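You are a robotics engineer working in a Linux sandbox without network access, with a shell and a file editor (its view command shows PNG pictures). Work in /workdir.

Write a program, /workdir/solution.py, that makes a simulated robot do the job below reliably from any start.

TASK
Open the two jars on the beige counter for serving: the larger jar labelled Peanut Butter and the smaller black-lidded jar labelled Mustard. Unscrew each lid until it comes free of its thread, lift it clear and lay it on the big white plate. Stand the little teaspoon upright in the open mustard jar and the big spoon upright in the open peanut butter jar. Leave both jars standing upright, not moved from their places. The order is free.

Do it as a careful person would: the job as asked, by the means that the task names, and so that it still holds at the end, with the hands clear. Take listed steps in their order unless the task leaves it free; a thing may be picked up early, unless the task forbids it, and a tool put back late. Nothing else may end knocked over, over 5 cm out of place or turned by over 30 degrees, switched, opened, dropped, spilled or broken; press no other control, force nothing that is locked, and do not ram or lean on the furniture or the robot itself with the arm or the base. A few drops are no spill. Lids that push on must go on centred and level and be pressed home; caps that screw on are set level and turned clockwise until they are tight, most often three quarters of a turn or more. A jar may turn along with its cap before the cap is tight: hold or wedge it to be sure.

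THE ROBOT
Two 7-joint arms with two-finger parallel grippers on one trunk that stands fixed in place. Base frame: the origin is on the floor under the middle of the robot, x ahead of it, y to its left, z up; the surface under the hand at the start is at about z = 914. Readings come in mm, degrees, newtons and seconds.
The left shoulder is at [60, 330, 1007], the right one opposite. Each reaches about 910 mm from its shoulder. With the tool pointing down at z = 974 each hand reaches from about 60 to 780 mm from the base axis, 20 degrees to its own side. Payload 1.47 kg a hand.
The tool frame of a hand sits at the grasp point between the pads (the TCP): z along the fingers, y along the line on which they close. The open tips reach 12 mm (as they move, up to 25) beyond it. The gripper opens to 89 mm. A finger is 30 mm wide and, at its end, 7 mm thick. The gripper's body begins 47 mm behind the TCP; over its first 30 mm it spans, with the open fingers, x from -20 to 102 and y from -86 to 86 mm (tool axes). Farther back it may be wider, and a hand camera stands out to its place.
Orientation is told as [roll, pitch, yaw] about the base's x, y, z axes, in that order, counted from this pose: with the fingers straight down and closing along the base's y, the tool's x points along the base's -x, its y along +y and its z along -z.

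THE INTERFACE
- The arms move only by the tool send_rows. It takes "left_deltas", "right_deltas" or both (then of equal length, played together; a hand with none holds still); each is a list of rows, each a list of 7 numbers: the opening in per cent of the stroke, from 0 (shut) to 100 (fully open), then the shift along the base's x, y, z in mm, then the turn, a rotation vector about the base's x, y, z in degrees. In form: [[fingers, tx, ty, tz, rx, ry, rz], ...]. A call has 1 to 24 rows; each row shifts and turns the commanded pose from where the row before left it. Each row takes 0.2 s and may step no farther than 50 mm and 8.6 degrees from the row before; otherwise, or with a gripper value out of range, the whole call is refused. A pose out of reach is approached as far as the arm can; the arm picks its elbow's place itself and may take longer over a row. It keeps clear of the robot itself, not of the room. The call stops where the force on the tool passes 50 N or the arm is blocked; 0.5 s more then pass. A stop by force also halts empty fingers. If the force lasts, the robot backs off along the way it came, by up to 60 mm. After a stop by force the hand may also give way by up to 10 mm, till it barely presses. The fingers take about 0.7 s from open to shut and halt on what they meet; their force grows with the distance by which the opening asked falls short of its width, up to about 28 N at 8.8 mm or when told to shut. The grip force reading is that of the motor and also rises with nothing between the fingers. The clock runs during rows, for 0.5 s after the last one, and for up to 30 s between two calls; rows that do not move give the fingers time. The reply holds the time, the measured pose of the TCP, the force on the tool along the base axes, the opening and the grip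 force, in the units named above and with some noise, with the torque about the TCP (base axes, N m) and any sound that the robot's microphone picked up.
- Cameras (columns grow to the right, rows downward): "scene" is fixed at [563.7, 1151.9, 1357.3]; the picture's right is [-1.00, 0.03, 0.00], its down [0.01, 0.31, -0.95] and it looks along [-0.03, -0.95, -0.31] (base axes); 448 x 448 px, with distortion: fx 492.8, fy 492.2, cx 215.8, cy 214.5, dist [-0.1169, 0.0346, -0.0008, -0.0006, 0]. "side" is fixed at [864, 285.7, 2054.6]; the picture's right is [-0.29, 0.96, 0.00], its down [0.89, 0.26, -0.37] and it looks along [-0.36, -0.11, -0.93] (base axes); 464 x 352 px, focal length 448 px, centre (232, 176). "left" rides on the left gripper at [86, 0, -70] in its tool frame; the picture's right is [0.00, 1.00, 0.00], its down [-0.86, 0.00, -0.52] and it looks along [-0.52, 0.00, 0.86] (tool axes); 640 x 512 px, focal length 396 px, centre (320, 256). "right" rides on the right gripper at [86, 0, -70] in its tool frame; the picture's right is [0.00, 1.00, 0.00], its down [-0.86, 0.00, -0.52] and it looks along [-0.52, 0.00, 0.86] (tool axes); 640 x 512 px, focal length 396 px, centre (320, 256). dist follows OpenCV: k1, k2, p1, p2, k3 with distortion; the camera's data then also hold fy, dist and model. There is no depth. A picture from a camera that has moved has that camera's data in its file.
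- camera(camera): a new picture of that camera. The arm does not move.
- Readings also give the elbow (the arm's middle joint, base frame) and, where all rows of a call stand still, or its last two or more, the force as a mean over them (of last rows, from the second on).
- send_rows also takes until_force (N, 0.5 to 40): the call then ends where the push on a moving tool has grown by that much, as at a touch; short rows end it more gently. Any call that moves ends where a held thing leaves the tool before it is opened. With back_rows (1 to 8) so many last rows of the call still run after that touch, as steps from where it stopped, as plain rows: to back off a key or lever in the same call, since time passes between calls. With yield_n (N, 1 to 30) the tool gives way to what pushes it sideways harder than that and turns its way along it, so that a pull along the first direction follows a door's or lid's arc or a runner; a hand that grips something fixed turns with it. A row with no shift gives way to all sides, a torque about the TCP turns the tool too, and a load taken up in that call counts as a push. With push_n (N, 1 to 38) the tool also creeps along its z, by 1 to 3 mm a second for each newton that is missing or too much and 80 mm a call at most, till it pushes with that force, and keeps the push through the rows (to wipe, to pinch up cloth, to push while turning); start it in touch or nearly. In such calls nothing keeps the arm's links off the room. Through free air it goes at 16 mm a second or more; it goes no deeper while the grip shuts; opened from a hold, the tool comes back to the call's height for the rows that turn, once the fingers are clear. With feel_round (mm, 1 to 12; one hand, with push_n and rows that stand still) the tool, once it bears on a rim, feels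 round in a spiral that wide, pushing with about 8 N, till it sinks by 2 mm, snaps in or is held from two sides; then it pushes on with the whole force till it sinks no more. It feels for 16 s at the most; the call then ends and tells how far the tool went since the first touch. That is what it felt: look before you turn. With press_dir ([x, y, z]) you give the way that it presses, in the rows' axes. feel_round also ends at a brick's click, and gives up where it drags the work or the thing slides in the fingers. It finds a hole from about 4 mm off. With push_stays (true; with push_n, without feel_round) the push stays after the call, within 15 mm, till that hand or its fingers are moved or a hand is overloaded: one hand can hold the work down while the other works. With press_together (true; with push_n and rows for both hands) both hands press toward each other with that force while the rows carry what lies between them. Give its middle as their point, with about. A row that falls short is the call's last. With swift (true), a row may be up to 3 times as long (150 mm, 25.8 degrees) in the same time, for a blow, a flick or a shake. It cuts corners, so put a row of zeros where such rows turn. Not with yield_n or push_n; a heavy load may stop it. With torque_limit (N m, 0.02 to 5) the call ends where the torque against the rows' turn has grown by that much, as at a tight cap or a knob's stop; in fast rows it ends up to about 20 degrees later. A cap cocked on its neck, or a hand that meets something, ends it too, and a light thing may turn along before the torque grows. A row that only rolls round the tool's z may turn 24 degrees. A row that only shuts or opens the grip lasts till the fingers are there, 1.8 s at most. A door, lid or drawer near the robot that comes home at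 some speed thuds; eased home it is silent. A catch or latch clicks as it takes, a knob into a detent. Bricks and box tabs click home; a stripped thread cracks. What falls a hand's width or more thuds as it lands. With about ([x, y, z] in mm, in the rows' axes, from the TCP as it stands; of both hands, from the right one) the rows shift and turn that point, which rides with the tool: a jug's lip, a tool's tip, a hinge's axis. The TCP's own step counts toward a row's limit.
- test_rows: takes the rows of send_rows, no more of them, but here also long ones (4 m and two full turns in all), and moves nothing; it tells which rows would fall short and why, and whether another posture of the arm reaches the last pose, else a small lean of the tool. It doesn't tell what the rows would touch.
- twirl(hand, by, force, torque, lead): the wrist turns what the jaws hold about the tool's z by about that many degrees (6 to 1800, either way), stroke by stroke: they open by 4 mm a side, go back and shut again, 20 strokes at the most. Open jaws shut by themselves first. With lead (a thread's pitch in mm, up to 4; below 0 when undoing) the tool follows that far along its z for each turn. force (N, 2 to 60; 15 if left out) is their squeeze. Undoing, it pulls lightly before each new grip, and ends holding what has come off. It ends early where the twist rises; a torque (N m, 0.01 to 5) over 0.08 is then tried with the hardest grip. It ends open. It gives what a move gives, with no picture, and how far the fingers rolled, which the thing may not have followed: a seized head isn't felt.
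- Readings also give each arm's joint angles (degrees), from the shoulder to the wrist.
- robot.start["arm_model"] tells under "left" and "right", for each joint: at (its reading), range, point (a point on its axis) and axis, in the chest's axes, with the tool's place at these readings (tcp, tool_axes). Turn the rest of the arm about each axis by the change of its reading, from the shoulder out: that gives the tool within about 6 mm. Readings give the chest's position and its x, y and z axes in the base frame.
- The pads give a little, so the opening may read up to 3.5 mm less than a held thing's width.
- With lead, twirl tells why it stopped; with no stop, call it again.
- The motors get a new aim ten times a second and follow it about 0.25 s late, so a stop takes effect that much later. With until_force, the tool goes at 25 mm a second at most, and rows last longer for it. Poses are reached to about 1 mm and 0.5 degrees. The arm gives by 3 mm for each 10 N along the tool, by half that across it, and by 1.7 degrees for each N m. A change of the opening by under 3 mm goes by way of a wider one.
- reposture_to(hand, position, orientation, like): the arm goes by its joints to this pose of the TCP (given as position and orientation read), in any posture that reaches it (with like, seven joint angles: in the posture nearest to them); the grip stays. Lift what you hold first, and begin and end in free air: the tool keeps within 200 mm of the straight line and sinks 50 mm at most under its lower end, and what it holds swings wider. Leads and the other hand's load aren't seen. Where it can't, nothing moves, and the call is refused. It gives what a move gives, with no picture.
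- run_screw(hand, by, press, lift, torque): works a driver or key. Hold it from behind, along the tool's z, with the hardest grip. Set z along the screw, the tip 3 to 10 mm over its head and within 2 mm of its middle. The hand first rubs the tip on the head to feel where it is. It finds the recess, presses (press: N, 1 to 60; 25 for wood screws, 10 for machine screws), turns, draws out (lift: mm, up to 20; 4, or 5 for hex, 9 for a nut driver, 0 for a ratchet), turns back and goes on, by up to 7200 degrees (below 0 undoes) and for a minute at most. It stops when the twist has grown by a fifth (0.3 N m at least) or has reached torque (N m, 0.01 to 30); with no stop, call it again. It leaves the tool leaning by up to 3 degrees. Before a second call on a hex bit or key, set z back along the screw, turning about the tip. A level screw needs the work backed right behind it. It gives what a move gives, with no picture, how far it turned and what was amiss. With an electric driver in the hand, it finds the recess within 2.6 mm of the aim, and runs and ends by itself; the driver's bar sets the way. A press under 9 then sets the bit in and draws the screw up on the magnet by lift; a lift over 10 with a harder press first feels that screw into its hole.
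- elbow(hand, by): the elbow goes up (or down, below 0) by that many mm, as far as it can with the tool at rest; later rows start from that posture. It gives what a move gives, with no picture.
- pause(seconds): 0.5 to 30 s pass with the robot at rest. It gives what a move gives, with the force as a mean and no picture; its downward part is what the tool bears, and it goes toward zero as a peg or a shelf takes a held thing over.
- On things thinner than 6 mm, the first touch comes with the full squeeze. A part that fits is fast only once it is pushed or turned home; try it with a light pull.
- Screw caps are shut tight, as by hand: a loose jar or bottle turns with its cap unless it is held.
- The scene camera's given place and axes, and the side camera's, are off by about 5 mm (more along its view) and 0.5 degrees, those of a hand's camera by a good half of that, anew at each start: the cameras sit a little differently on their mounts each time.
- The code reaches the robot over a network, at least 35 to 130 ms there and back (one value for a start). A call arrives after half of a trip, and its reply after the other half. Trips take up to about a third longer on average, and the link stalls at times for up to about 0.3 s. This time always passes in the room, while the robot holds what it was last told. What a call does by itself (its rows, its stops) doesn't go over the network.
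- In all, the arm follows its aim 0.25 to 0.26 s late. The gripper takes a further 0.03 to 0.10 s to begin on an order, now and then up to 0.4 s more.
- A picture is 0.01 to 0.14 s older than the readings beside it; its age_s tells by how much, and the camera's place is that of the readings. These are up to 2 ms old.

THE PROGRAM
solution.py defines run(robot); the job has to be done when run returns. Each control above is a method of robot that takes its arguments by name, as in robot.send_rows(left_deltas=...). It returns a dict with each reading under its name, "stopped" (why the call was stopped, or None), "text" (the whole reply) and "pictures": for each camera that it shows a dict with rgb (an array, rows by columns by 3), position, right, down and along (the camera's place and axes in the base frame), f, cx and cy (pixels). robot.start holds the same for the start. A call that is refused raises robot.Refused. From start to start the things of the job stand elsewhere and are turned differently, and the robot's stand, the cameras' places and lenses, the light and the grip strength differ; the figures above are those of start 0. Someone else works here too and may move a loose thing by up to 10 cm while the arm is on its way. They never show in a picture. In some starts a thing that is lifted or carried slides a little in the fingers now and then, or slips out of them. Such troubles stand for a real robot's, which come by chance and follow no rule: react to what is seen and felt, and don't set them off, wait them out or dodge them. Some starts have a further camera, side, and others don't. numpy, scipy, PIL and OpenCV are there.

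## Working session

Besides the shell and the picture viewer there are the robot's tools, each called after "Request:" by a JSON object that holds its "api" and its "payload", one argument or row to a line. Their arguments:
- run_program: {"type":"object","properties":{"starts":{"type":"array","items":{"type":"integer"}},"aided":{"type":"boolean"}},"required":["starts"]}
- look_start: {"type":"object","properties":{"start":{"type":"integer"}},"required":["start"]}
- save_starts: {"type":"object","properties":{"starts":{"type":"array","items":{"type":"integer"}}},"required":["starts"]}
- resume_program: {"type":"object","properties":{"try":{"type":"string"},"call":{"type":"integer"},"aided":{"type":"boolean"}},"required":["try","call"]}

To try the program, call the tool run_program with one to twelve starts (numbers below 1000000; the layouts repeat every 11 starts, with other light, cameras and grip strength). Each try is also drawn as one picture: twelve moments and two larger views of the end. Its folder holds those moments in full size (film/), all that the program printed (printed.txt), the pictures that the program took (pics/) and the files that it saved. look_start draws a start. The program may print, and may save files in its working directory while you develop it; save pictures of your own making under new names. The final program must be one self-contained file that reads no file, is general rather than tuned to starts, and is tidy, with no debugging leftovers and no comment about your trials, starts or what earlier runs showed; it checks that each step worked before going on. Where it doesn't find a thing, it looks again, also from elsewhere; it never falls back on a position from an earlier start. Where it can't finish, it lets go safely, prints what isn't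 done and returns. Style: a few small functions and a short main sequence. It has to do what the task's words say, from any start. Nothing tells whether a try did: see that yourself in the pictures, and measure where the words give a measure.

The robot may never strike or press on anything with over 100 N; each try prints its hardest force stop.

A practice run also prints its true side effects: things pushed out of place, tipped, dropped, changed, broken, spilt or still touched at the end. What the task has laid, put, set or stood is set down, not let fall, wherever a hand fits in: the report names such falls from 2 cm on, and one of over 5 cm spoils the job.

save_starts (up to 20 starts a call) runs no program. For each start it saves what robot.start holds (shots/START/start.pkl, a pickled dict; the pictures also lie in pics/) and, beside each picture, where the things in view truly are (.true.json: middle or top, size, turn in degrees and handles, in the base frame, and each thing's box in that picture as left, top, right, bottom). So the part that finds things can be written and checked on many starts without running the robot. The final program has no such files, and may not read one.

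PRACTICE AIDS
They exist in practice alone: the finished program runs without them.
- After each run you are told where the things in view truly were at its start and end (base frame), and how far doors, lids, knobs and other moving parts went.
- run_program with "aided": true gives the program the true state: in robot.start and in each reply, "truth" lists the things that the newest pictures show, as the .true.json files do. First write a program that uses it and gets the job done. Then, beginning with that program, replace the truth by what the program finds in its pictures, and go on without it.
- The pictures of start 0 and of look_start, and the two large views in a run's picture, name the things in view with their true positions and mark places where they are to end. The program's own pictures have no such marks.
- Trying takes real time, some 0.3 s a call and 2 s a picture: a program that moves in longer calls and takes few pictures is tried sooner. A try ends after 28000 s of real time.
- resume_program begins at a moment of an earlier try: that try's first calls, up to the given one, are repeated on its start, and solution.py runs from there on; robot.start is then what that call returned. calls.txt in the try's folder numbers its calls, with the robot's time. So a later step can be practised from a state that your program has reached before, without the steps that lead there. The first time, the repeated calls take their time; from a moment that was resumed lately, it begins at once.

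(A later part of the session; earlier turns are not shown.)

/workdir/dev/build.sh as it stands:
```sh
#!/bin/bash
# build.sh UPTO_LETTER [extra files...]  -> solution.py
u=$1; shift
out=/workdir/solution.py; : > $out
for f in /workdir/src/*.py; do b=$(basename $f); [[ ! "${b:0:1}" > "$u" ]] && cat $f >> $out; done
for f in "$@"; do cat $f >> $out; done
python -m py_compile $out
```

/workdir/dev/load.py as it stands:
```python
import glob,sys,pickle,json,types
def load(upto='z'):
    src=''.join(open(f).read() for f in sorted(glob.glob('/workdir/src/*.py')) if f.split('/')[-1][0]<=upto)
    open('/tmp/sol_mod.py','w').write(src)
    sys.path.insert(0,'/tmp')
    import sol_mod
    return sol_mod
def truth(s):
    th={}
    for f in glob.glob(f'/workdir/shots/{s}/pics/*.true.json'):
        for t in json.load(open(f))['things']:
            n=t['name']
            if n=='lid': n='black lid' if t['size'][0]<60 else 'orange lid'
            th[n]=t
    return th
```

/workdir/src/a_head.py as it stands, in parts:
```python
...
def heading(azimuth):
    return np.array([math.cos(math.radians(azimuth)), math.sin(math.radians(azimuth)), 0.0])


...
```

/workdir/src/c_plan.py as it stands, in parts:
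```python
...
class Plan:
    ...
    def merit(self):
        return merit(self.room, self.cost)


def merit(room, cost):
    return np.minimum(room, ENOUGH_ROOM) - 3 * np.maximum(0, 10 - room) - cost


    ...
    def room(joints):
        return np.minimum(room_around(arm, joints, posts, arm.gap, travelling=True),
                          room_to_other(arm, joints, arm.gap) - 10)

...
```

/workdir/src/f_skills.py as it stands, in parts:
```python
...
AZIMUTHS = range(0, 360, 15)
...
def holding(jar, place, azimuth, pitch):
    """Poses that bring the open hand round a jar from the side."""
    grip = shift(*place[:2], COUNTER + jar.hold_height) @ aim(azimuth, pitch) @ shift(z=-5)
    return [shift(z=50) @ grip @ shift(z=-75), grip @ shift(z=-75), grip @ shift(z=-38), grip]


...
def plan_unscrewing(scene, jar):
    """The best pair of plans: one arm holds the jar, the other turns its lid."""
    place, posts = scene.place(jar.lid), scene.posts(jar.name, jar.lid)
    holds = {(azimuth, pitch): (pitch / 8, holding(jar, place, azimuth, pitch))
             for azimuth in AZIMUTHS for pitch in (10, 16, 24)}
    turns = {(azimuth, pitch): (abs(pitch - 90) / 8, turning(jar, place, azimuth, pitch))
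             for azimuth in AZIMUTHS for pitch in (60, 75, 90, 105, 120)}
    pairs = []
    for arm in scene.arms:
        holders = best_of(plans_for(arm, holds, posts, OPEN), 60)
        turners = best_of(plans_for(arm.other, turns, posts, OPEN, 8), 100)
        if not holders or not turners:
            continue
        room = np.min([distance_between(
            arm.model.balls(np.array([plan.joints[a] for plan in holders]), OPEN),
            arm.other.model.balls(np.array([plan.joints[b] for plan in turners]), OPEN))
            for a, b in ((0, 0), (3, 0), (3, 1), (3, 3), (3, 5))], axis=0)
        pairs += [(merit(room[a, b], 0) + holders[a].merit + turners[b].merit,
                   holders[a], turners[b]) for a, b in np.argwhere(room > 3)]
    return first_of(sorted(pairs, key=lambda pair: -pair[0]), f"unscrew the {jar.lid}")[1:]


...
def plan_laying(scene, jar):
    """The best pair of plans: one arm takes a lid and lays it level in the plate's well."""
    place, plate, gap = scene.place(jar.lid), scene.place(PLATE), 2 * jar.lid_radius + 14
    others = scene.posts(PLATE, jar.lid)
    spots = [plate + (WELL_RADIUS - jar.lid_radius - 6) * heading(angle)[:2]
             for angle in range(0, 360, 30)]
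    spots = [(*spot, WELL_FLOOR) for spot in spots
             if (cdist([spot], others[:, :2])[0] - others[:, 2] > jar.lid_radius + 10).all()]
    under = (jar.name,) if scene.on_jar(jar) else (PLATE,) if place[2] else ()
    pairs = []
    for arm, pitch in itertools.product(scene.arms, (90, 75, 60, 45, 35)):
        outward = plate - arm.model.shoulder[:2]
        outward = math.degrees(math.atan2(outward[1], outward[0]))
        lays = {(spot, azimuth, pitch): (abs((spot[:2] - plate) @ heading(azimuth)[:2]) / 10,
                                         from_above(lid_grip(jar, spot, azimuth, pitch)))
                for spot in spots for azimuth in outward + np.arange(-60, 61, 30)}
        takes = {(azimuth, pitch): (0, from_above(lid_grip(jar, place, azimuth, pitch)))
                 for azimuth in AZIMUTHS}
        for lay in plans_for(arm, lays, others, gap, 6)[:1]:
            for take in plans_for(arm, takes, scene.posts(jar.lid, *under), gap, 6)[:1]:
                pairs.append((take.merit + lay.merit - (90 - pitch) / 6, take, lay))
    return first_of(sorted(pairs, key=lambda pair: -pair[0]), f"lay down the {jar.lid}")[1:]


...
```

```bash
cd /workdir; python - <<'E'
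s=open('src/f_skills.py').read()
s=s.replace("(abs((spot[:2] - plate) @ heading(azimuth)[:2]) / 10,","(abs((spot[:2] - plate) @ heading(outward)[:2] + 15) / 3,")
s=s.replace("(abs(pitch - 90) / 8, turning","(abs(pitch - 90) / 3, turning")
s=s.replace("merit(room[a, b], 0) + holders","merit(min(room[a, b], 15), 0) + holders")
s=s.replace("(pitch / 8, holding(jar, place, azimuth, pitch))\n             for azimuth in AZIMUTHS for pitch in (10, 16, 24)}","(pitch / 2, holding(jar, place, azimuth, pitch))\n             for azimuth in AZIMUTHS for pitch in (10, 16, 24)}")
open('src/f_skills.py','w').write(s)
E
OMP_NUM_THREADS=1 python dev/plantest.py 0 1 2 3 4 5 6 7 8 9 10 | grep -v spoon
```

```text
start 0
  unscrew peanut butter jar <r [330, 16] r29 c11> <l [330, 105] r51 c8> 13 4.1s
  lay <l [240, 75] r51 c1> <l [736.0, 127.0, 6.0, -49.0, 75.0] r48 c3> 2.9s
  unscrew mustard jar <r [90, 16] r19 c9> <l [270, 60] r51 c12> 17 5.4s
  lay <r [150, 60] r51 c1> <r [712.0, 50.0, 6.0, 62.0, 60.0] r29 c11> 2.3s
start 1
  unscrew peanut butter jar <r [15, 10] r19 c9> <l [15, 90] r51 c3> 2 3.1s
  lay <l [75, 75] r51 c2> <l [689.0, 66.0, 6.0, 35.0, 75.0] r48 c2> 3.2s
  unscrew mustard jar <l [345, 16] r19 c10> <r [345, 105] r51 c8> 12 3.9s
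  lay <r [120, 60] r51 c1> <r [689.0, -18.0, 6.0, 90.0, 60.0] r39 c4> 1.7s
  shift [801. 497. -90.] <l [180, 75, 20] r27 c8> <l [641.0, 497.0, -90.0] r27 c1>
start 2
  unscrew peanut butter jar <l [0, 16] r29 c11> <r [0, 105] r51 c8> 13 6.8s
  lay <l [225, 60] r51 c1> <l [751.0, 99.0, 6.0, -51.0, 60.0] r47 c2> 3.3s
  unscrew mustard jar <r [105, 16] r19 c10> <l [285, 60] r31 c12> 17 3.9s
  lay <r [120, 45] r51 c1> <r [727.0, 22.0, 6.0, 60.0, 45.0] r31 c10> 2.2s
start 3
  unscrew peanut butter jar <r [105, 16] r29 c9> <l [105, 105] r51 c9> 13 4.9s
  lay <l [285, 60] r51 c1> <l [779.0, 148.0, 6.0, -42.0, 60.0] r47 c3> 3.4s
  unscrew mustard jar <l [255, 16] r19 c9> <r [75, 60] r51 c12> 17 4.9s
  lay <l [285, 35] r51 c1> <l [773.0, 220.0, 6.0, -72.0, 35.0] r27 c7> 1.4s
start 4
  unscrew peanut butter jar <r [0, 16] r29 c11> <l [0, 105] r51 c8> 13 4.3s
  lay <l [300, 45] r51 c1> <l [861.0, 209.0, 6.0, 24.0, 45.0] r42 c3> 1.9s
  unscrew mustard jar <r [345, 16] r19 c11> <l [345, 105] r51 c8> 12 6.1s
  lay <l [300, 35] r37 c2> <l [855.0, 281.0, 6.0, -36.0, 35.0] r4 c6> 0.9s
start 5
  unscrew peanut butter jar <r [0, 16] r29 c11> <l [0, 105] r51 c8> 13 4.4s
  lay <l [225, 90] r51 c1> <l [629.0, 94.0, 6.0, -86.0, 90.0] r45 c2> 5.2s
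  unscrew mustard jar <l [255, 16] r19 c9> <r [255, 105] r51 c9> 12 4.8s
  lay <r [120, 75] r51 c1> <r [629.0, 10.0, 6.0, 94.0, 75.0] r37 c5> 2.6s
  shift [ 772.  266. -168.] <l [180, 75, 0] r36 c5> <l [652.0, 474.0, -218.0] r36 c1>
start 6
  unscrew peanut butter jar <r [345, 16] r29 c11> <l [345, 105] r51 c8> 13 5.5s
  lay <l [225, 75] r51 c1> <l [728.0, 126.0, 6.0, -50.0, 75.0] r48 c3> 4.9s
  unscrew mustard jar <r [90, 16] r19 c9> <l [270, 60] r51 c12> 17 7.5s
  lay <r [120, 60] r51 c1> <r [704.0, 49.0, 6.0, 62.0, 60.0] r29 c11> 2.6s
start 7
  unscrew peanut butter jar <r [0, 16] r29 c12> <l [0, 105] r51 c8> 13 7.5s
  lay <l [180, 75] r51 c1> <l [759.0, 161.0, 6.0, -16.0, 75.0] r48 c4> 4.6s
  unscrew mustard jar <r [330, 16] r19 c12> <l [330, 105] r51 c8> 12 7.7s
  lay <r [120, 35] r51 c1> <r [759.0, 78.0, 6.0, 63.0, 35.0] r28 c5> 2.6s
  shift [788. 434.  14.] <l [180, 120, 10] r31 c8> <l [708.0, 434.0, 64.0] r31 c1>
start 8
  unscrew peanut butter jar <l [255, 16] r21 c9> <r [255, 105] r47 c9> 13 3.5s
  lay <r [75, 60] r47 c1> <r [650.0, 109.0, 6.0, 64.0, 60.0] r47 c2> 5.1s
  unscrew mustard jar <l [255, 16] r19 c9> <r [255, 105] r27 c9> 12 6.3s
  lay <l [255, 75] r33 c2> <l [705.0, 50.0, 6.0, -51.0, 75.0] r33 c19> 2.8s
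start 9
  unscrew peanut butter jar <r [315, 16] r29 c12> <l [315, 105] r51 c8> 13 7.9s
  lay <l [240, 45] r51 c1> <l [822.0, 66.0, 6.0, -51.0, 45.0] r42 c2> 3.5s
  unscrew mustard jar <l [345, 16] r19 c12> <r [345, 105] r51 c9> 12 3.3s
  lay <r [45, 45] r51 c1> <r [798.0, -11.0, 6.0, 55.0, 45.0] r28 c9> 1.9s
start 10
  unscrew peanut butter jar <r [345, 16] r29 c11> <l [345, 105] r51 c8> 13 5.4s
  lay <l [270, 45] r51 c1> <l [807.0, 16.0, 6.0, -55.0, 45.0] r42 c2> 3.5s
  unscrew mustard jar <r [180, 24] r33 c15> <l [180, 120] r51 c12> 12 6.1s
  lay <r [105, 35] r51 c1> <r [783.0, -61.0, 6.0, 53.0, 35.0] r29 c9> 1.9s
  shift [ 732. -381.  168.] <r [180, 75, 0] r36 c4> <r [663.0, -421.0, 218.0] r36 c2>
```

```bash
cd /workdir; python - <<'E'
s=open('src/f_skills.py').read()
s=s.replace("for a, b in ((0, 0), (3, 0), (3, 1), (3, 3), (3, 5))], axis=0)","for a, b in ((0, 0), *itertools.product([3], range(6)))], axis=0)")
s=s.replace("np.argwhere(room > 3)","np.argwhere(room > 4)")
s=s.replace("(90 - pitch) / 6","(90 - pitch) / 4")
open('src/f_skills.py','w').write(s)
E
dev/build.sh g dev/st0.py dev/aided.py dev/trace.py
```

```text
(no output)
```

Request:
{"api": "run_program", "payload": {
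  "starts": [0,1,4],
  "aided": true
}}

```text
start 0: the program crashed; ended at 102 s after 57 calls; force stops 0; side effects: none; picture: runs/016_start0/film.png
truly, at the start (base frame, mm): peanut butter jar middle [521.0, 149.0, 969.0], turned -130.0 degrees; dinner plate middle [736.0, 91.0, 926.0], turned 0.0 degrees; mustard jar middle [407.0, -148.0, 957.0], turned 129.0 degrees; teaspoon middle [487.0, -46.0, 921.0], turned 21.0 degrees; spoon middle [629.0, 481.0, 923.0], turned 67.0 degrees; lid middle [407.0, -148.0, 997.0], turned 129.0 degrees; lid middle [521.0, 149.0, 1017.0], turned -130.0 degrees
truly, at the end (base frame, mm): peanut butter jar middle [521.0, 150.0, 969.0], turned -130.0 degrees; dinner plate middle [736.0, 91.0, 926.0], turned 0.0 degrees; mustard jar middle [407.0, -148.0, 957.0], turned 129.0 degrees; teaspoon middle [487.0, -46.0, 921.0], turned 21.0 degrees; spoon middle [629.0, 481.0, 923.0], turned 67.0 degrees; lid middle [521.0, 150.0, 1020.0], turned 169.0 degrees; lid middle [407.0, -148.0, 997.0], turned 129.0 degrees; salt shaker middle [682.0, -200.0, 958.0], turned -90.0 degrees
1021.0])]
[86] turn_till_free left peanut butter jar ->  cpu 0.1 z 1033.2 gap 74.0
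[94] unscrew peanut butter jar ->  cpu 6.8 
[94] plan_laying peanut butter jar -> <left [30, 75] room 51 cost 1.2> <left [736.0, 127.0, 6.0, -19.0, 75.0] room 48 cost 2.2> cpu 3.8 
[94] lay_lid  peanut butter jar !! Trouble('there is no free way for the right arm')
there is no free way for the right arm; looking again
Traceback (most recent call last):
  File "solution.py", line 887, in attempt
    return step(scene, jar)
  File "solution.py", line 749, in open_jar
    lay_lid(scene, jar)
    ~~~~~~~^^^^^^^^^^^^
  File "solution.py", line 956, in g
    try: r=f(*a,**k)
           ~^^^^^^^^
  File "solution.py", line 731, in lay_lid
    scene.go_to(take)
    ~~~~~~~~~~~^^^^^^
  File "solution.py", line 504, in go_to
    travel(arm.other, PARKED, self.posts())
    ~~~~~~^^^^^^^^^^^^^^^^^^^^^^^^^^^^^^^^^
  File "solution.py", line 455, in travel
    for start, end in itertools.pairwise(find_path(arm, goal, posts)):
                                         ~~~~~~~~~^^^^^^^^^^^^^^^^^^
  File "solution.py", line 435, in find_path
    raise Trouble(f"there is no free way for the {arm.side} arm")
<run_path>.Trouble: there is no free way for the right arm

During handling of the above exception, another exception occurred:

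Traceback (most recent call last):
  File "solution.py", line 899, in run
    attempt(scene, open_jar, jar)
    ~~~~~~~^^^^^^^^^^^^^^^^^^^^^^
  File "solution.py", line 893, in attempt
    scene.survey()
    ~~~~~~~~~~~~^^
  File "solution.py", line 524, in survey
    pictures = [self.look_down(spot, 480, (-15, 0, 15)) for spot in SURVEY]
                ~~~~~~~~~~~~~~^^^^^^^^^^^^^^^^^^^^^^^^^
  File "solution.py", line 519, in look_down
    self.go_to(plan)
    ~~~~~~~~~~^^^^^^
  File "solution.py", line 504, in go_to
    travel(arm.other, PARKED, self.posts())
    ~~~~~~^^^^^^^^^^^^^^^^^^^^^^^^^^^^^^^^^
  File "solution.py", line 455, in travel
    for start, end in itertools.pairwise(find_path(arm, goal, posts)):
                                         ~~~~~~~~~^^^^^^^^^^^^^^^^^^
  File "solution.py", line 435, in find_path
    raise Trouble(f"there is no free way for the {arm.side} arm")
<run_path>.Trouble: there is no free way for the right arm

start 1: the program crashed; ended at 767 s after 440 calls; force stops 0; side effects: none; picture: runs/016_start1/film.png
truly, at the start (base frame, mm): peanut butter jar middle [651.0, 298.0, 969.0], turned 156.0 degrees; dinner plate middle [689.0, 30.0, 926.0], turned -110.0 degrees; mustard jar middle [423.0, -221.0, 957.0], turned 7.0 degrees; teaspoon middle [565.0, -275.0, 921.0], turned 46.0 degrees; spoon middle [801.0, 497.0, 923.0], turned -90.0 degrees; lid middle [423.0, -221.0, 997.0], turned 6.0 degrees
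truly, at the end (base frame, mm): peanut butter jar middle [647.0, 289.0, 969.0], turned 107.0 degrees; dinner plate middle [689.0, 30.0, 926.0], turned -110.0 degrees; mustard jar middle [422.0, -222.0, 957.0], turned 6.0 degrees; teaspoon middle [565.0, -275.0, 921.0], turned 46.0 degrees; spoon middle [801.0, 497.0, 923.0], turned -90.0 degrees; lid middle [422.0, -222.0, 1000.0], turned 72.0 degrees; lid middle [690.0, 67.0, 930.0], turned 105.0 degrees
, [422.0, -223.0, 1001.0])]
[751] turn_till_free right mustard jar ->  cpu 0.1 z 1028.9 gap 50.6
[760] unscrew mustard jar ->  cpu 7.9 
[760] plan_laying mustard jar -> <right [30, 60] room 51 cost 1.2> <right [689.0, -18.0, 6.0, 90.0, 60.0] room 39 cost 4.5> cpu 2.9 
[760] lay_lid  mustard jar !! Trouble('there is no free way for the left arm')
there is no free way for the left arm; looking again
Traceback (most recent call last):
  File "solution.py", line 887, in attempt
    return step(scene, jar)
  File "solution.py", line 749, in open_jar
    lay_lid(scene, jar)
    ~~~~~~~^^^^^^^^^^^^
  File "solution.py", line 956, in g
    try: r=f(*a,**k)
           ~^^^^^^^^
  File "solution.py", line 731, in lay_lid
    scene.go_to(take)
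    ~~~~~~~~~~~^^^^^^
  File "solution.py", line 504, in go_to
    travel(arm.other, PARKED, self.posts())
    ~~~~~~^^^^^^^^^^^^^^^^^^^^^^^^^^^^^^^^^
  File "solution.py", line 455, in travel
    for start, end in itertools.pairwise(find_path(arm, goal, posts)):
                                         ~~~~~~~~~^^^^^^^^^^^^^^^^^^
  File "solution.py", line 435, in find_path
    raise Trouble(f"there is no free way for the {arm.side} arm")
<run_path>.Trouble: there is no free way for the left arm

During handling of the above exception, another exception occurred:

Traceback (most recent call last):
  File "solution.py", line 899, in run
    attempt(scene, open_jar, jar)
    ~~~~~~~^^^^^^^^^^^^^^^^^^^^^^
  File "solution.py", line 893, in attempt
    scene.survey()
    ~~~~~~~~~~~~^^
  File "solution.py", line 524, in survey
    pictures = [self.look_down(spot, 480, (-15, 0, 15)) for spot in SURVEY]
                ~~~~~~~~~~~~~~^^^^^^^^^^^^^^^^^^^^^^^^^
  File "solution.py", line 519, in look_down
    self.go_to(plan)
    ~~~~~~~~~~^^^^^^
  File "solution.py", line 505, in go_to
    travel(arm, plan.joints[0], self.posts())
    ~~~~~~^^^^^^^^^^^^^^^^^^^^^^^^^^^^^^^^^^^
  File "solution.py", line 455, in travel
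    for start, end in itertools.pairwise(find_path(arm, goal, posts)):
                                         ~~~~~~~~~^^^^^^^^^^^^^^^^^^
  File "solution.py", line 435, in find_path
    raise Trouble(f"there is no free way for the {arm.side} arm")
<run_path>.Trouble: there is no free way for the left arm

start 4: the program crashed; ended at 103 s after 63 calls; force stops 0; side effects: none; picture: runs/016_start4/film.png
truly, at the start (base frame, mm): peanut butter jar middle [564.0, 266.0, 969.0], turned -27.0 degrees; dinner plate middle [879.0, 240.0, 926.0], turned 161.0 degrees; mustard jar middle [533.0, 101.0, 957.0], turned -16.0 degrees; teaspoon middle [573.0, -97.0, 921.0], turned 12.0 degrees; spoon middle [521.0, 456.0, 923.0], turned -90.0 degrees; lid middle [533.0, 101.0, 997.0], turned -16.0 degrees; lid middle [564.0, 266.0, 1017.0], turned -27.0 degrees
truly, at the end (base frame, mm): peanut butter jar middle [564.0, 266.0, 969.0], turned -27.0 degrees; dinner plate middle [879.0, 240.0, 926.0], turned 161.0 degrees; mustard jar middle [533.0, 101.0, 957.0], turned -16.0 degrees; teaspoon middle [573.0, -97.0, 921.0], turned 12.0 degrees; spoon middle [521.0, 456.0, 923.0], turned -90.0 degrees; lid middle [564.0, 266.0, 1021.0], turned -87.0 degrees; lid middle [533.0, 101.0, 997.0], turned -16.0 degrees; utensil drawer middle [586.0, 112.0, 751.0], slid to 0.0 (shut 0.0, open 380.0); salt shaker middle [850.0, -35.0, 958.0], turned -90.0 degrees
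truly, parts that move: utensil drawer slides from 0 (shut) to 380 (open) mm: 0 at the start, 0 to 0 on the way, 0 at the end; cutlery drawer slides from 0 (shut) to 380 (open) mm: 0 at the start, 0 to 0 on the way, 0 at the end
5
[91] unscrew peanut butter jar ->  cpu 4.3 
[91] plan_laying peanut butter jar -> <left [45, 45] room 51 cost 1.1> <left [861.0, 209.0, 6.0, 24.0, 45.0] room 42 cost 1.4> cpu 1.7 
[91] lay_lid  peanut butter jar !! Trouble('there is no free way for the right arm')
there is no free way for the right arm; looking again
   swing off left [-7. -5.  0. 81. -4. 73.  8.] [ 9. -0. -9. -0. -1.  0.  1.]
Traceback (most recent call last):
  File "solution.py", line 887, in attempt
    return step(scene, jar)
  File "solution.py", line 749, in open_jar
    lay_lid(scene, jar)
    ~~~~~~~^^^^^^^^^^^^
  File "solution.py", line 956, in g
    try: r=f(*a,**k)
           ~^^^^^^^^
  File "solution.py", line 731, in lay_lid
    scene.go_to(take)
    ~~~~~~~~~~~^^^^^^
  File "solution.py", line 504, in go_to
    travel(arm.other, PARKED, self.posts())
    ~~~~~~^^^^^^^^^^^^^^^^^^^^^^^^^^^^^^^^^
  File "solution.py", line 455, in travel
    for start, end in itertools.pairwise(find_path(arm, goal, posts)):
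                                         ~~~~~~~~~^^^^^^^^^^^^^^^^^^
  File "solution.py", line 435, in find_path
    raise Trouble(f"there is no free way for the {arm.side} arm")
<run_path>.Trouble: there is no free way for the right arm

During handling of the above exception, another exception occurred:

Traceback (most recent call last):
  File "solution.py", line 899, in run
    attempt(scene, open_jar, jar)
    ~~~~~~~^^^^^^^^^^^^^^^^^^^^^^
  File "solution.py", line 893, in attempt
    scene.survey()
    ~~~~~~~~~~~~^^
  File "solution.py", line 524, in survey
    pictures = [self.look_down(spot, 480, (-15, 0, 15)) for spot in SURVEY]
                ~~~~~~~~~~~~~~^^^^^^^^^^^^^^^^^^^^^^^^^
  File "solution.py", line 519, in look_down
    self.go_to(plan)
    ~~~~~~~~~~^^^^^^
  File "solution.py", line 505, in go_to
    travel(arm, plan.joints[0], self.posts())
    ~~~~~~^^^^^^^^^^^^^^^^^^^^^^^^^^^^^^^^^^^
  File "solution.py", line 455, in travel
    for start, end in itertools.pairwise(find_path(arm, goal, posts)):
                                         ~~~~~~~~~^^^^^^^^^^^^^^^^^^
  File "solution.py", line 435, in find_path
    raise Trouble(f"there is no free way for the {arm.side} arm")
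<run_path>.Trouble: there is no free way for the right arm
```

```bash
cd /workdir; cat runs/016_start0/printed.txt | grep -v '^  [F ] *[a-zF~^]' | head -5; grep -n -m40 '' runs/016_start0/printed.txt | cut -c1-230; grep -m120 '' runs/016_start1/printed.txt | cut -c1-230; ls runs/016_start0
```

```text
[14] plan_unscrewing peanut butter jar -> <right [330, 16] room 29 cost 9.6> <left [330, 105] room 51 cost 6.8> cpu 6.2 
[86] turn_till_free left peanut butter jar ->  cpu 0.1 z 1033.2 gap 74.0
[94] unscrew peanut butter jar ->  cpu 6.8 
[94] plan_laying peanut butter jar -> <left [30, 75] room 51 cost 1.2> <left [736.0, 127.0, 6.0, -19.0, 75.0] room 48 cost 2.2> cpu 3.8 
[94] lay_lid  peanut butter jar !! Trouble('there is no free way for the right arm')
1:   swing off right [-36.  -2.  17.  76.  17.  79. -32.] [ 14.   0. -14.   0.  -0.  -0.   0.]
2:[14] plan_unscrewing peanut butter jar -> <right [330, 16] room 29 cost 9.6> <left [330, 105] room 51 cost 6.8> cpu 6.2 
3:   stroke M [ 0.1  -0.01 -0.07] F [0.  1.4 1.5] gap 73.1 [('pean', -130.0, [521.0, 149.0, 969.0]), ('lid', -70.0, [521.0, 149.0, 1018.0])]
4:   stroke M [ 0.01 -0.06 -0.1 ] F [ 3.   2.4 -0.9] gap 73.7 [('pean', -130.0, [521.0, 149.0, 969.0]), ('lid', -10.0, [521.0, 149.0, 1019.0])]
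5:   stroke M [-0.05 -0.02 -0.05] F [ 4.2 -1.  -0.1] gap 72.2 [('pean', -130.0, [521.0, 150.0, 969.0]), ('lid', 50.0, [521.0, 150.0, 1020.0])]
6:   stroke M [ 0.04 -0.02 -0.05] F [ 1.8 -0.4 -1.9] gap 73.2 [('pean', -130.0, [521.0, 150.0, 969.0]), ('lid', 109.0, [521.0, 150.0, 1020.0])]
7:   stroke M [ 0.03 -0.01  0.01] F [-0.6 -0.3  0.1] gap 74.0 [('pean', -130.0, [521.0, 150.0, 969.0]), ('lid', 169.0, [521.0, 149.0, 1021.0])]
8:[86] turn_till_free left peanut butter jar ->  cpu 0.1 z 1033.2 gap 74.0
9:[94] unscrew peanut butter jar ->  cpu 6.8 
10:[94] plan_laying peanut butter jar -> <left [30, 75] room 51 cost 1.2> <left [736.0, 127.0, 6.0, -19.0, 75.0] room 48 cost 2.2> cpu 3.8 
11:[94] lay_lid  peanut butter jar !! Trouble('there is no free way for the right arm')
12:there is no free way for the right arm; looking again
13:Traceback (most recent call last):
14:  File "solution.py", line 887, in attempt
15:    return step(scene, jar)
16:  File "solution.py", line 749, in open_jar
17:    lay_lid(scene, jar)
18:    ~~~~~~~^^^^^^^^^^^^
19:  File "solution.py", line 956, in g
20:    try: r=f(*a,**k)
21:           ~^^^^^^^^
22:  File "solution.py", line 731, in lay_lid
23:    scene.go_to(take)
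24:    ~~~~~~~~~~~^^^^^^
25:  File "solution.py", line 504, in go_to
26:    travel(arm.other, PARKED, self.posts())
27:    ~~~~~~^^^^^^^^^^^^^^^^^^^^^^^^^^^^^^^^^
28:  File "solution.py", line 455, in travel
29:    for start, end in itertools.pairwise(find_path(arm, goal, posts)):
30:                                         ~~~~~~~~~^^^^^^^^^^^^^^^^^^
31:  File "solution.py", line 435, in find_path
32:    raise Trouble(f"there is no free way for the {arm.side} arm")
33:<run_path>.Trouble: there is no free way for the right arm
34:
35:During handling of the above exception, another exception occurred:
36:
37:Traceback (most recent call last):
38:  File "<frozen runpy>", line 203, in _run_module_as_main
39:  File "<frozen runpy>", line 88, in _run_code
   swing off left [  7.  -6. -13.  81.  -6.  73.   9.] [-9.  0.  8.  0.  1. -0. -1.]
   swing off right [-36.  -2.  17.  76.  17.  79. -33.] [ 11.  -0. -11.   0.  -0.  -0.   0.]
[15] plan_unscrewing peanut butter jar -> <right [75, 16] room 15 cost 10.3> <left [105, 105] room 51 cost 11.2> cpu 3.7 
   stroke M [-0.01  0.01 -0.06] F [2.8 0.2 3.1] gap 72.8 [('pean', 157.0, [650.0, 297.0, 969.0]), ('lid', -144.0, [650.0, 297.0, 1018.0])]
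   stroke M [ 0.1  -0.24 -0.03] F [ 1.   1.2 -0.1] gap 73.6 [('pean', 157.0, [651.0, 297.0, 969.0]), ('lid', -84.0, [651.0, 297.0, 1019.0])]
   stroke M [-0.01 -0.03 -0.08] F [0.7 0.4 0.2] gap 72.9 [('pean', 157.0, [651.0, 297.0, 969.0]), ('lid', -24.0, [651.0, 297.0, 1019.0])]
   stroke M [-0.04 -0.02 -0.03] F [ 1.  -0.7  0.7] gap 72.4 [('pean', 157.0, [651.0, 297.0, 969.0]), ('lid', 35.0, [651.0, 297.0, 1020.0])]
   stroke M [ 0.01 -0.03  0.02] F [-0.3 -0.4  0.1] gap 73.5 [('pean', 157.0, [651.0, 297.0, 969.0]), ('lid', 95.0, [651.0, 298.0, 1021.0])]
[86] turn_till_free left peanut butter jar ->  cpu 0.1 z 1033.7 gap 73.5
[94] unscrew peanut butter jar ->  cpu 4.1 
[94] plan_laying peanut butter jar -> <left [75, 75] room 51 cost 1.6> <left [689.0, 66.0, 6.0, 35.0, 75.0] room 48 cost 1.8> cpu 4.5 
   touch left [ 651.1  296.5 1033.3]
[119] pick_up left orange lid     !! Stuck('the orange lid did not come up')
[119] lay_lid  peanut butter jar !! Stuck('the orange lid did not come up')
the orange lid did not come up; looking again
[135] plan_unscrewing peanut butter jar -> <right [15, 10] room 19 cost 7.1> <left [30, 90] room 51 cost 1.9> cpu 4.1 
   stroke M [-0.04  0.23 -1.33] F [-3.6  3.6  1.4] gap 72.5 [('pean', -167.0, [648.0, 294.0, 969.0]), ('lid', 133.0, [648.0, 294.0, 1021.0])]
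   stroke M [ 0.   -0.07 -0.98] F [-1.1  3.3 -0.2] gap 72.2 [('pean', -118.0, [647.0, 293.0, 969.0]), ('lid', -177.0, [647.0, 293.0, 1021.0])]
   stroke M [-0.04  0.01 -1.15] F [-3.7  4.   0.5] gap 72.4 [('pean', -68.0, [645.0, 292.0, 969.0]), ('lid', -127.0, [645.0, 291.0, 1021.0])]
   stroke M [ 0.08 -0.18 -1.92] F [0.7 8.3 0.5] gap 73.5 [('pean', -26.0, [644.0, 291.0, 969.0]), ('lid', -85.0, [643.0, 290.0, 1021.0])]
   stroke M [ 0.02  0.   -0.05] F [-3.5  5.3  1.6] gap 72.5 [('pean', -29.0, [644.0, 291.0, 969.0]), ('lid', -23.0, [644.0, 290.0, 1021.0])]
[208] turn_till_free left peanut butter jar ->  cpu 0.1 z 1033.4 gap 72.5
[217] unscrew peanut butter jar ->  cpu 4.6 
[217] plan_laying peanut butter jar -> <left [60, 75] room 51 cost 1.1> <left [689.0, 66.0, 6.0, 5.0, 75.0] room 48 cost 1.2> cpu 4.3 
[217] lay_lid  peanut butter jar !! Trouble('there is no free way for the right arm')
there is no free way for the right arm; looking again
   swing off left [-10.  -5.   2.  81.  -4.  73.   8.] [ 8. -0. -7.  0. -1. -0.  0.]
[243] plan_laying peanut butter jar -> <left [15, 75] room 51 cost 1.0> <left [689.0, 66.0, 6.0, -25.0, 75.0] room 48 cost 1.1> cpu 4.1 
   touch left [ 639.7  293.9 1033. ]
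[264] pick_up left orange lid     !! Stuck('the orange lid did not come up')
[264] lay_lid  peanut butter jar !! Stuck('the orange lid did not come up')
the orange lid did not come up; looking again
   swing off left [-8. -5.  1. 81. -4. 73.  8.] [-7.  0.  7. -0.  1. -0. -0.]
[278] plan_unscrewing peanut butter jar -> <right [90, 16] room 11 cost 10.9> <left [105, 105] room 51 cost 7.3> cpu 3.8 
   stroke M [-0.12  0.11 -1.77] F [-10.5  -3.7   1.6] gap 72.6 [('pean', 20.0, [640.0, 286.0, 969.0]), ('lid', 27.0, [640.0, 286.0, 1021.0])]
   stroke M [-0.02  0.1  -1.13] F [-10.1   0.6   2.8] gap 72.7 [('pean', 46.0, [645.0, 283.0, 969.0]), ('lid', 53.0, [645.0, 283.0, 1021.0])]
   stroke M [-0.14  0.12 -1.17] F [-14.1   3.4   3.9] gap 71.5 [('pean', 56.0, [649.0, 280.0, 970.0]), ('lid', 63.0, [650.0, 279.0, 1022.0])]
   stroke M [-0.03  0.02 -1.73] F [-12.    2.6   2.4] gap 73.6 [('pean', 84.0, [644.0, 285.0, 972.0]), ('lid', 91.0, [645.0, 280.0, 1023.0])]
   stroke M [-0.1   0.   -1.08] F [-13.7   3.8   3.2] gap 71.5 [('pean', 110.0, [648.0, 287.0, 973.0]), ('lid', 117.0, [650.0, 279.0, 1024.0])]
   touch left [ 635.4  298.3 1037.2]
   stroke M [ 0.04 -0.1  -0.01] F [ 0.  -2.   4.7] gap 73.7 [('pean', 108.0, [645.0, 289.0, 971.0]), ('lid', 142.0, [648.0, 286.0, 1024.0])]
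[365] turn_till_free left peanut butter jar ->  cpu 0.1 z 1040.1 gap 73.4
[374] unscrew peanut butter jar ->  cpu 4.3 
[374] plan_laying peanut butter jar -> <left [75, 75] room 51 cost 1.5> <left [689.0, 66.0, 6.0, 35.0, 75.0] room 48 cost 1.8> cpu 4.4 
[396] pick_up left orange lid ->  cpu 0.0 z 1121.9 gap 73.7
   touch left [688.2  65.2 941.9]
[406] put_down left ->  cpu 0.0 z 1032.1 gap 88.9
[408] lay_lid peanut butter jar ->  cpu 4.8 
[408] plan_unscrewing mustard jar -> <left [345, 16] room 19 cost 9.3> <right [345, 105] room 51 cost 7.1> cpu 6.9 
   stroke M [ 0.    0.04 -0.01] F [ 0.5  0.6 -0.8] gap 50.4 [('must', 7.0, [423.0, -221.0, 957.0]), ('lid', 66.0, [423.0, -221.0, 998.0])]
   stroke M [ 0.   -0.03 -0.03] F [-1.2  1.3  0.1] gap 50.3 [('must', 7.0, [423.0, -221.0, 957.0]), ('lid', 126.0, [423.0, -221.0, 998.0])]
   stroke M [ 0.04  0.02 -0.08] F [-0.7  2.2 -1.1] gap 50.3 [('must', 7.0, [422.0, -221.0, 957.0]), ('lid', -173.0, [422.0, -221.0, 999.0])]
   stroke M [ 0.02 -0.01 -0.02] F [ 0.   0.9 -3. ] gap 50.5 [('must', 7.0, [422.0, -221.0, 957.0]), ('lid', -113.0, [422.0, -221.0, 1000.0])]
   stroke M [0.   0.02 0.01] F [0.1 0.3 0.1] gap 50.4 [('must', 7.0, [422.0, -221.0, 957.0]), ('lid', -53.0, [422.0, -221.0, 1001.0])]
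[480] turn_till_free right mustard jar ->  cpu 0.1 z 1022.3 gap 50.4
[489] unscrew mustard jar ->  cpu 7.5 
[489] plan_laying mustard jar -> <right [0, 60] room 51 cost 1.2> <right [689.0, -18.0, 6.0, 90.0, 60.0] room 39 cost 4.5> cpu 2.8 
   touch right [ 418.6 -221.5 1021.4]
[515] pick_up right black lid     !! Stuck('the black lid did not come up')
[515] lay_lid  mustard jar !! Stuck('the black lid did not come up')
the black lid did not come up; looking again
[530] plan_unscrewing mustard jar -> <left [345, 16] room 19 cost 9.8> <right [345, 105] room 51 cost 6.6> cpu 7.2 
   stroke M [-0.05  0.01 -0.68] F [ 1.7 -0.1  1.2] gap 50.7 [('must', 8.0, [422.0, -221.0, 957.0]), ('lid', -50.0, [421.0, -221.0, 1000.0])]
   stroke M [ 0.01 -0.03 -0.65] F [-0.1  1.1 -2.8] gap 50.7 [('must', 8.0, [422.0, -221.0, 957.0]), ('lid', -49.0, [422.0, -221.0, 1000.0])]
   stroke M [ 0.   -0.05  0.  ] F [-0.5 -0.3 -1. ] gap 50.3 [('must', 7.0, [423.0, -221.0, 957.0]), ('lid', 11.0, [423.0, -221.0, 1000.0])]
   stroke M [-0.01 -0.04 -0.03] F [ 0.7 -0.4  0. ] gap 50.4 [('must', 7.0, [423.0, -221.0, 957.0]), ('lid', 72.0, [423.0, -221.0, 1001.0])]
   stroke M [ 0.01 -0.01  0.  ] F [0.2 0.4 0. ] gap 50.7 [('must', 7.0, [422.0, -221.0, 957.0]), ('lid', 131.0, [422.0, -221.0, 1001.0])]
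[606] turn_till_free right mustard jar ->  cpu 0.1 z 1023.5 gap 50.7
[615] unscrew mustard jar ->  cpu 7.7 
[615] plan_laying mustard jar -> <right [30, 60] room 51 cost 1.2> <right [689.0, -18.0, 6.0, 90.0, 60.0] room 39 cost 4.5> cpu 2.7 
[615] lay_lid  mustard jar !! Trouble('there is no free way for the left arm')
there is no free way for the left arm; looking again
   swing off right [-23.  -5.   9.  81.   8.  74. -13.] [ 7.  1. -6. -1. -1.  0.  1.]
[638] plan_laying mustard jar -> <right [330, 60] room 51 cost 1.5> <right [689.0, -18.0, 6.0, 90.0, 60.0] room 39 cost 4.6> cpu 2.8 
   touch right [ 419.1 -220.  1022.2]
[661] pick_up right black lid     !! Stuck('the black lid did not come up')
[661] lay_lid  mustard jar !! Stuck('the black lid did not come up')
the black lid did not come up; looking again
   swing off left [ 31.   9. -14.  64.   1.  76.   3.] [-6.  1.  8. -1. -2.  1.  1.]
[676] plan_unscrewing mustard jar -> <left [345, 16] room 19 cost 9.8> <right [345, 105] room 51 cost 6.6> cpu 7.3 
   stroke M [ 0.   -0.04  0.  ] F [-0.2  0.4 -0.2] gap 50.4 [('must', 6.0, [422.0, -223.0, 957.0]), ('lid', -168.0, [422.0, -223.0, 1000.0])]
   stroke M [-0.01 -0.03 -0.03] F [1.8 0.4 0.8] gap 50.5 [('must', 6.0, [422.0, -223.0, 957.0]), ('lid', -108.0, [422.0, -223.0, 1001.0])]
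   stroke M [-0.01  0.   -0.01] F [1.1 1.2 0.1] gap 50.9 [('must', 6.0, [422.0, -223.0, 957.0]), ('lid', -48.0, [422.0, -223.0, 1001.0])]
   stroke M [-0.01 -0.02 -0.04] F [0.9 0.7 0.5] gap 50.5 [('must', 6.0, [422.0, -223.0, 957.0]), ('lid', 11.0, [421.0, -223.0, 1000.0])]
   stroke M [ 0.03 -0.02  0.  ] F [ 1.2  1.3 -0.1] gap 50.6 [('must', 6.0, [422.0, -223.0, 957.0]), ('lid', 72.0, [422.0, -223.0, 1001.0])]
[751] turn_till_free right mustard jar ->  cpu 0.1 z 1028.9 gap 50.6
[760] unscrew mustard jar ->  cpu 7.9 
[760] plan_laying mustard jar -> <right [30, 60] room 51 cost 1.2> <right [689.0, -18.0, 6.0, 90.0, 60.0] room 39 cost 4.5> cpu 2.9 
[760] lay_lid  mustard jar !! Trouble('there is no free way for the left arm')
there is no free way for the left arm; looking again
Traceback (most recent call last):
  File "solution.py", line 887, in attempt
    return step(scene, jar)
  File "solution.py", line 749, in open_jar
    lay_lid(scene, jar)
    ~~~~~~~^^^^^^^^^^^^
  File "solution.py", line 956, in g
    try: r=f(*a,**k)
           ~^^^^^^^^
  File "solution.py", line 731, in lay_lid
    scene.go_to(take)
    ~~~~~~~~~~~^^^^^^
  File "solution.py", line 504, in go_to
    travel(arm.other, PARKED, self.posts())
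    ~~~~~~^^^^^^^^^^^^^^^^^^^^^^^^^^^^^^^^^
  File "solution.py", line 455, in travel
    for start, end in itertools.pairwise(find_path(arm, goal, posts)):
                                         ~~~~~~~~~^^^^^^^^^^^^^^^^^^
  File "solution.py", line 435, in find_path
    raise Trouble(f"there is no free way for the {arm.side} arm")
<run_path>.Trouble: there is no free way for the left arm

During handling of the above exception, another exception occurred:

Traceback (most recent call last):
  File "solution.py", line 899, in run
calls.txt
film
film.png
log.pkl
pics
printed.txt
solution.py
```

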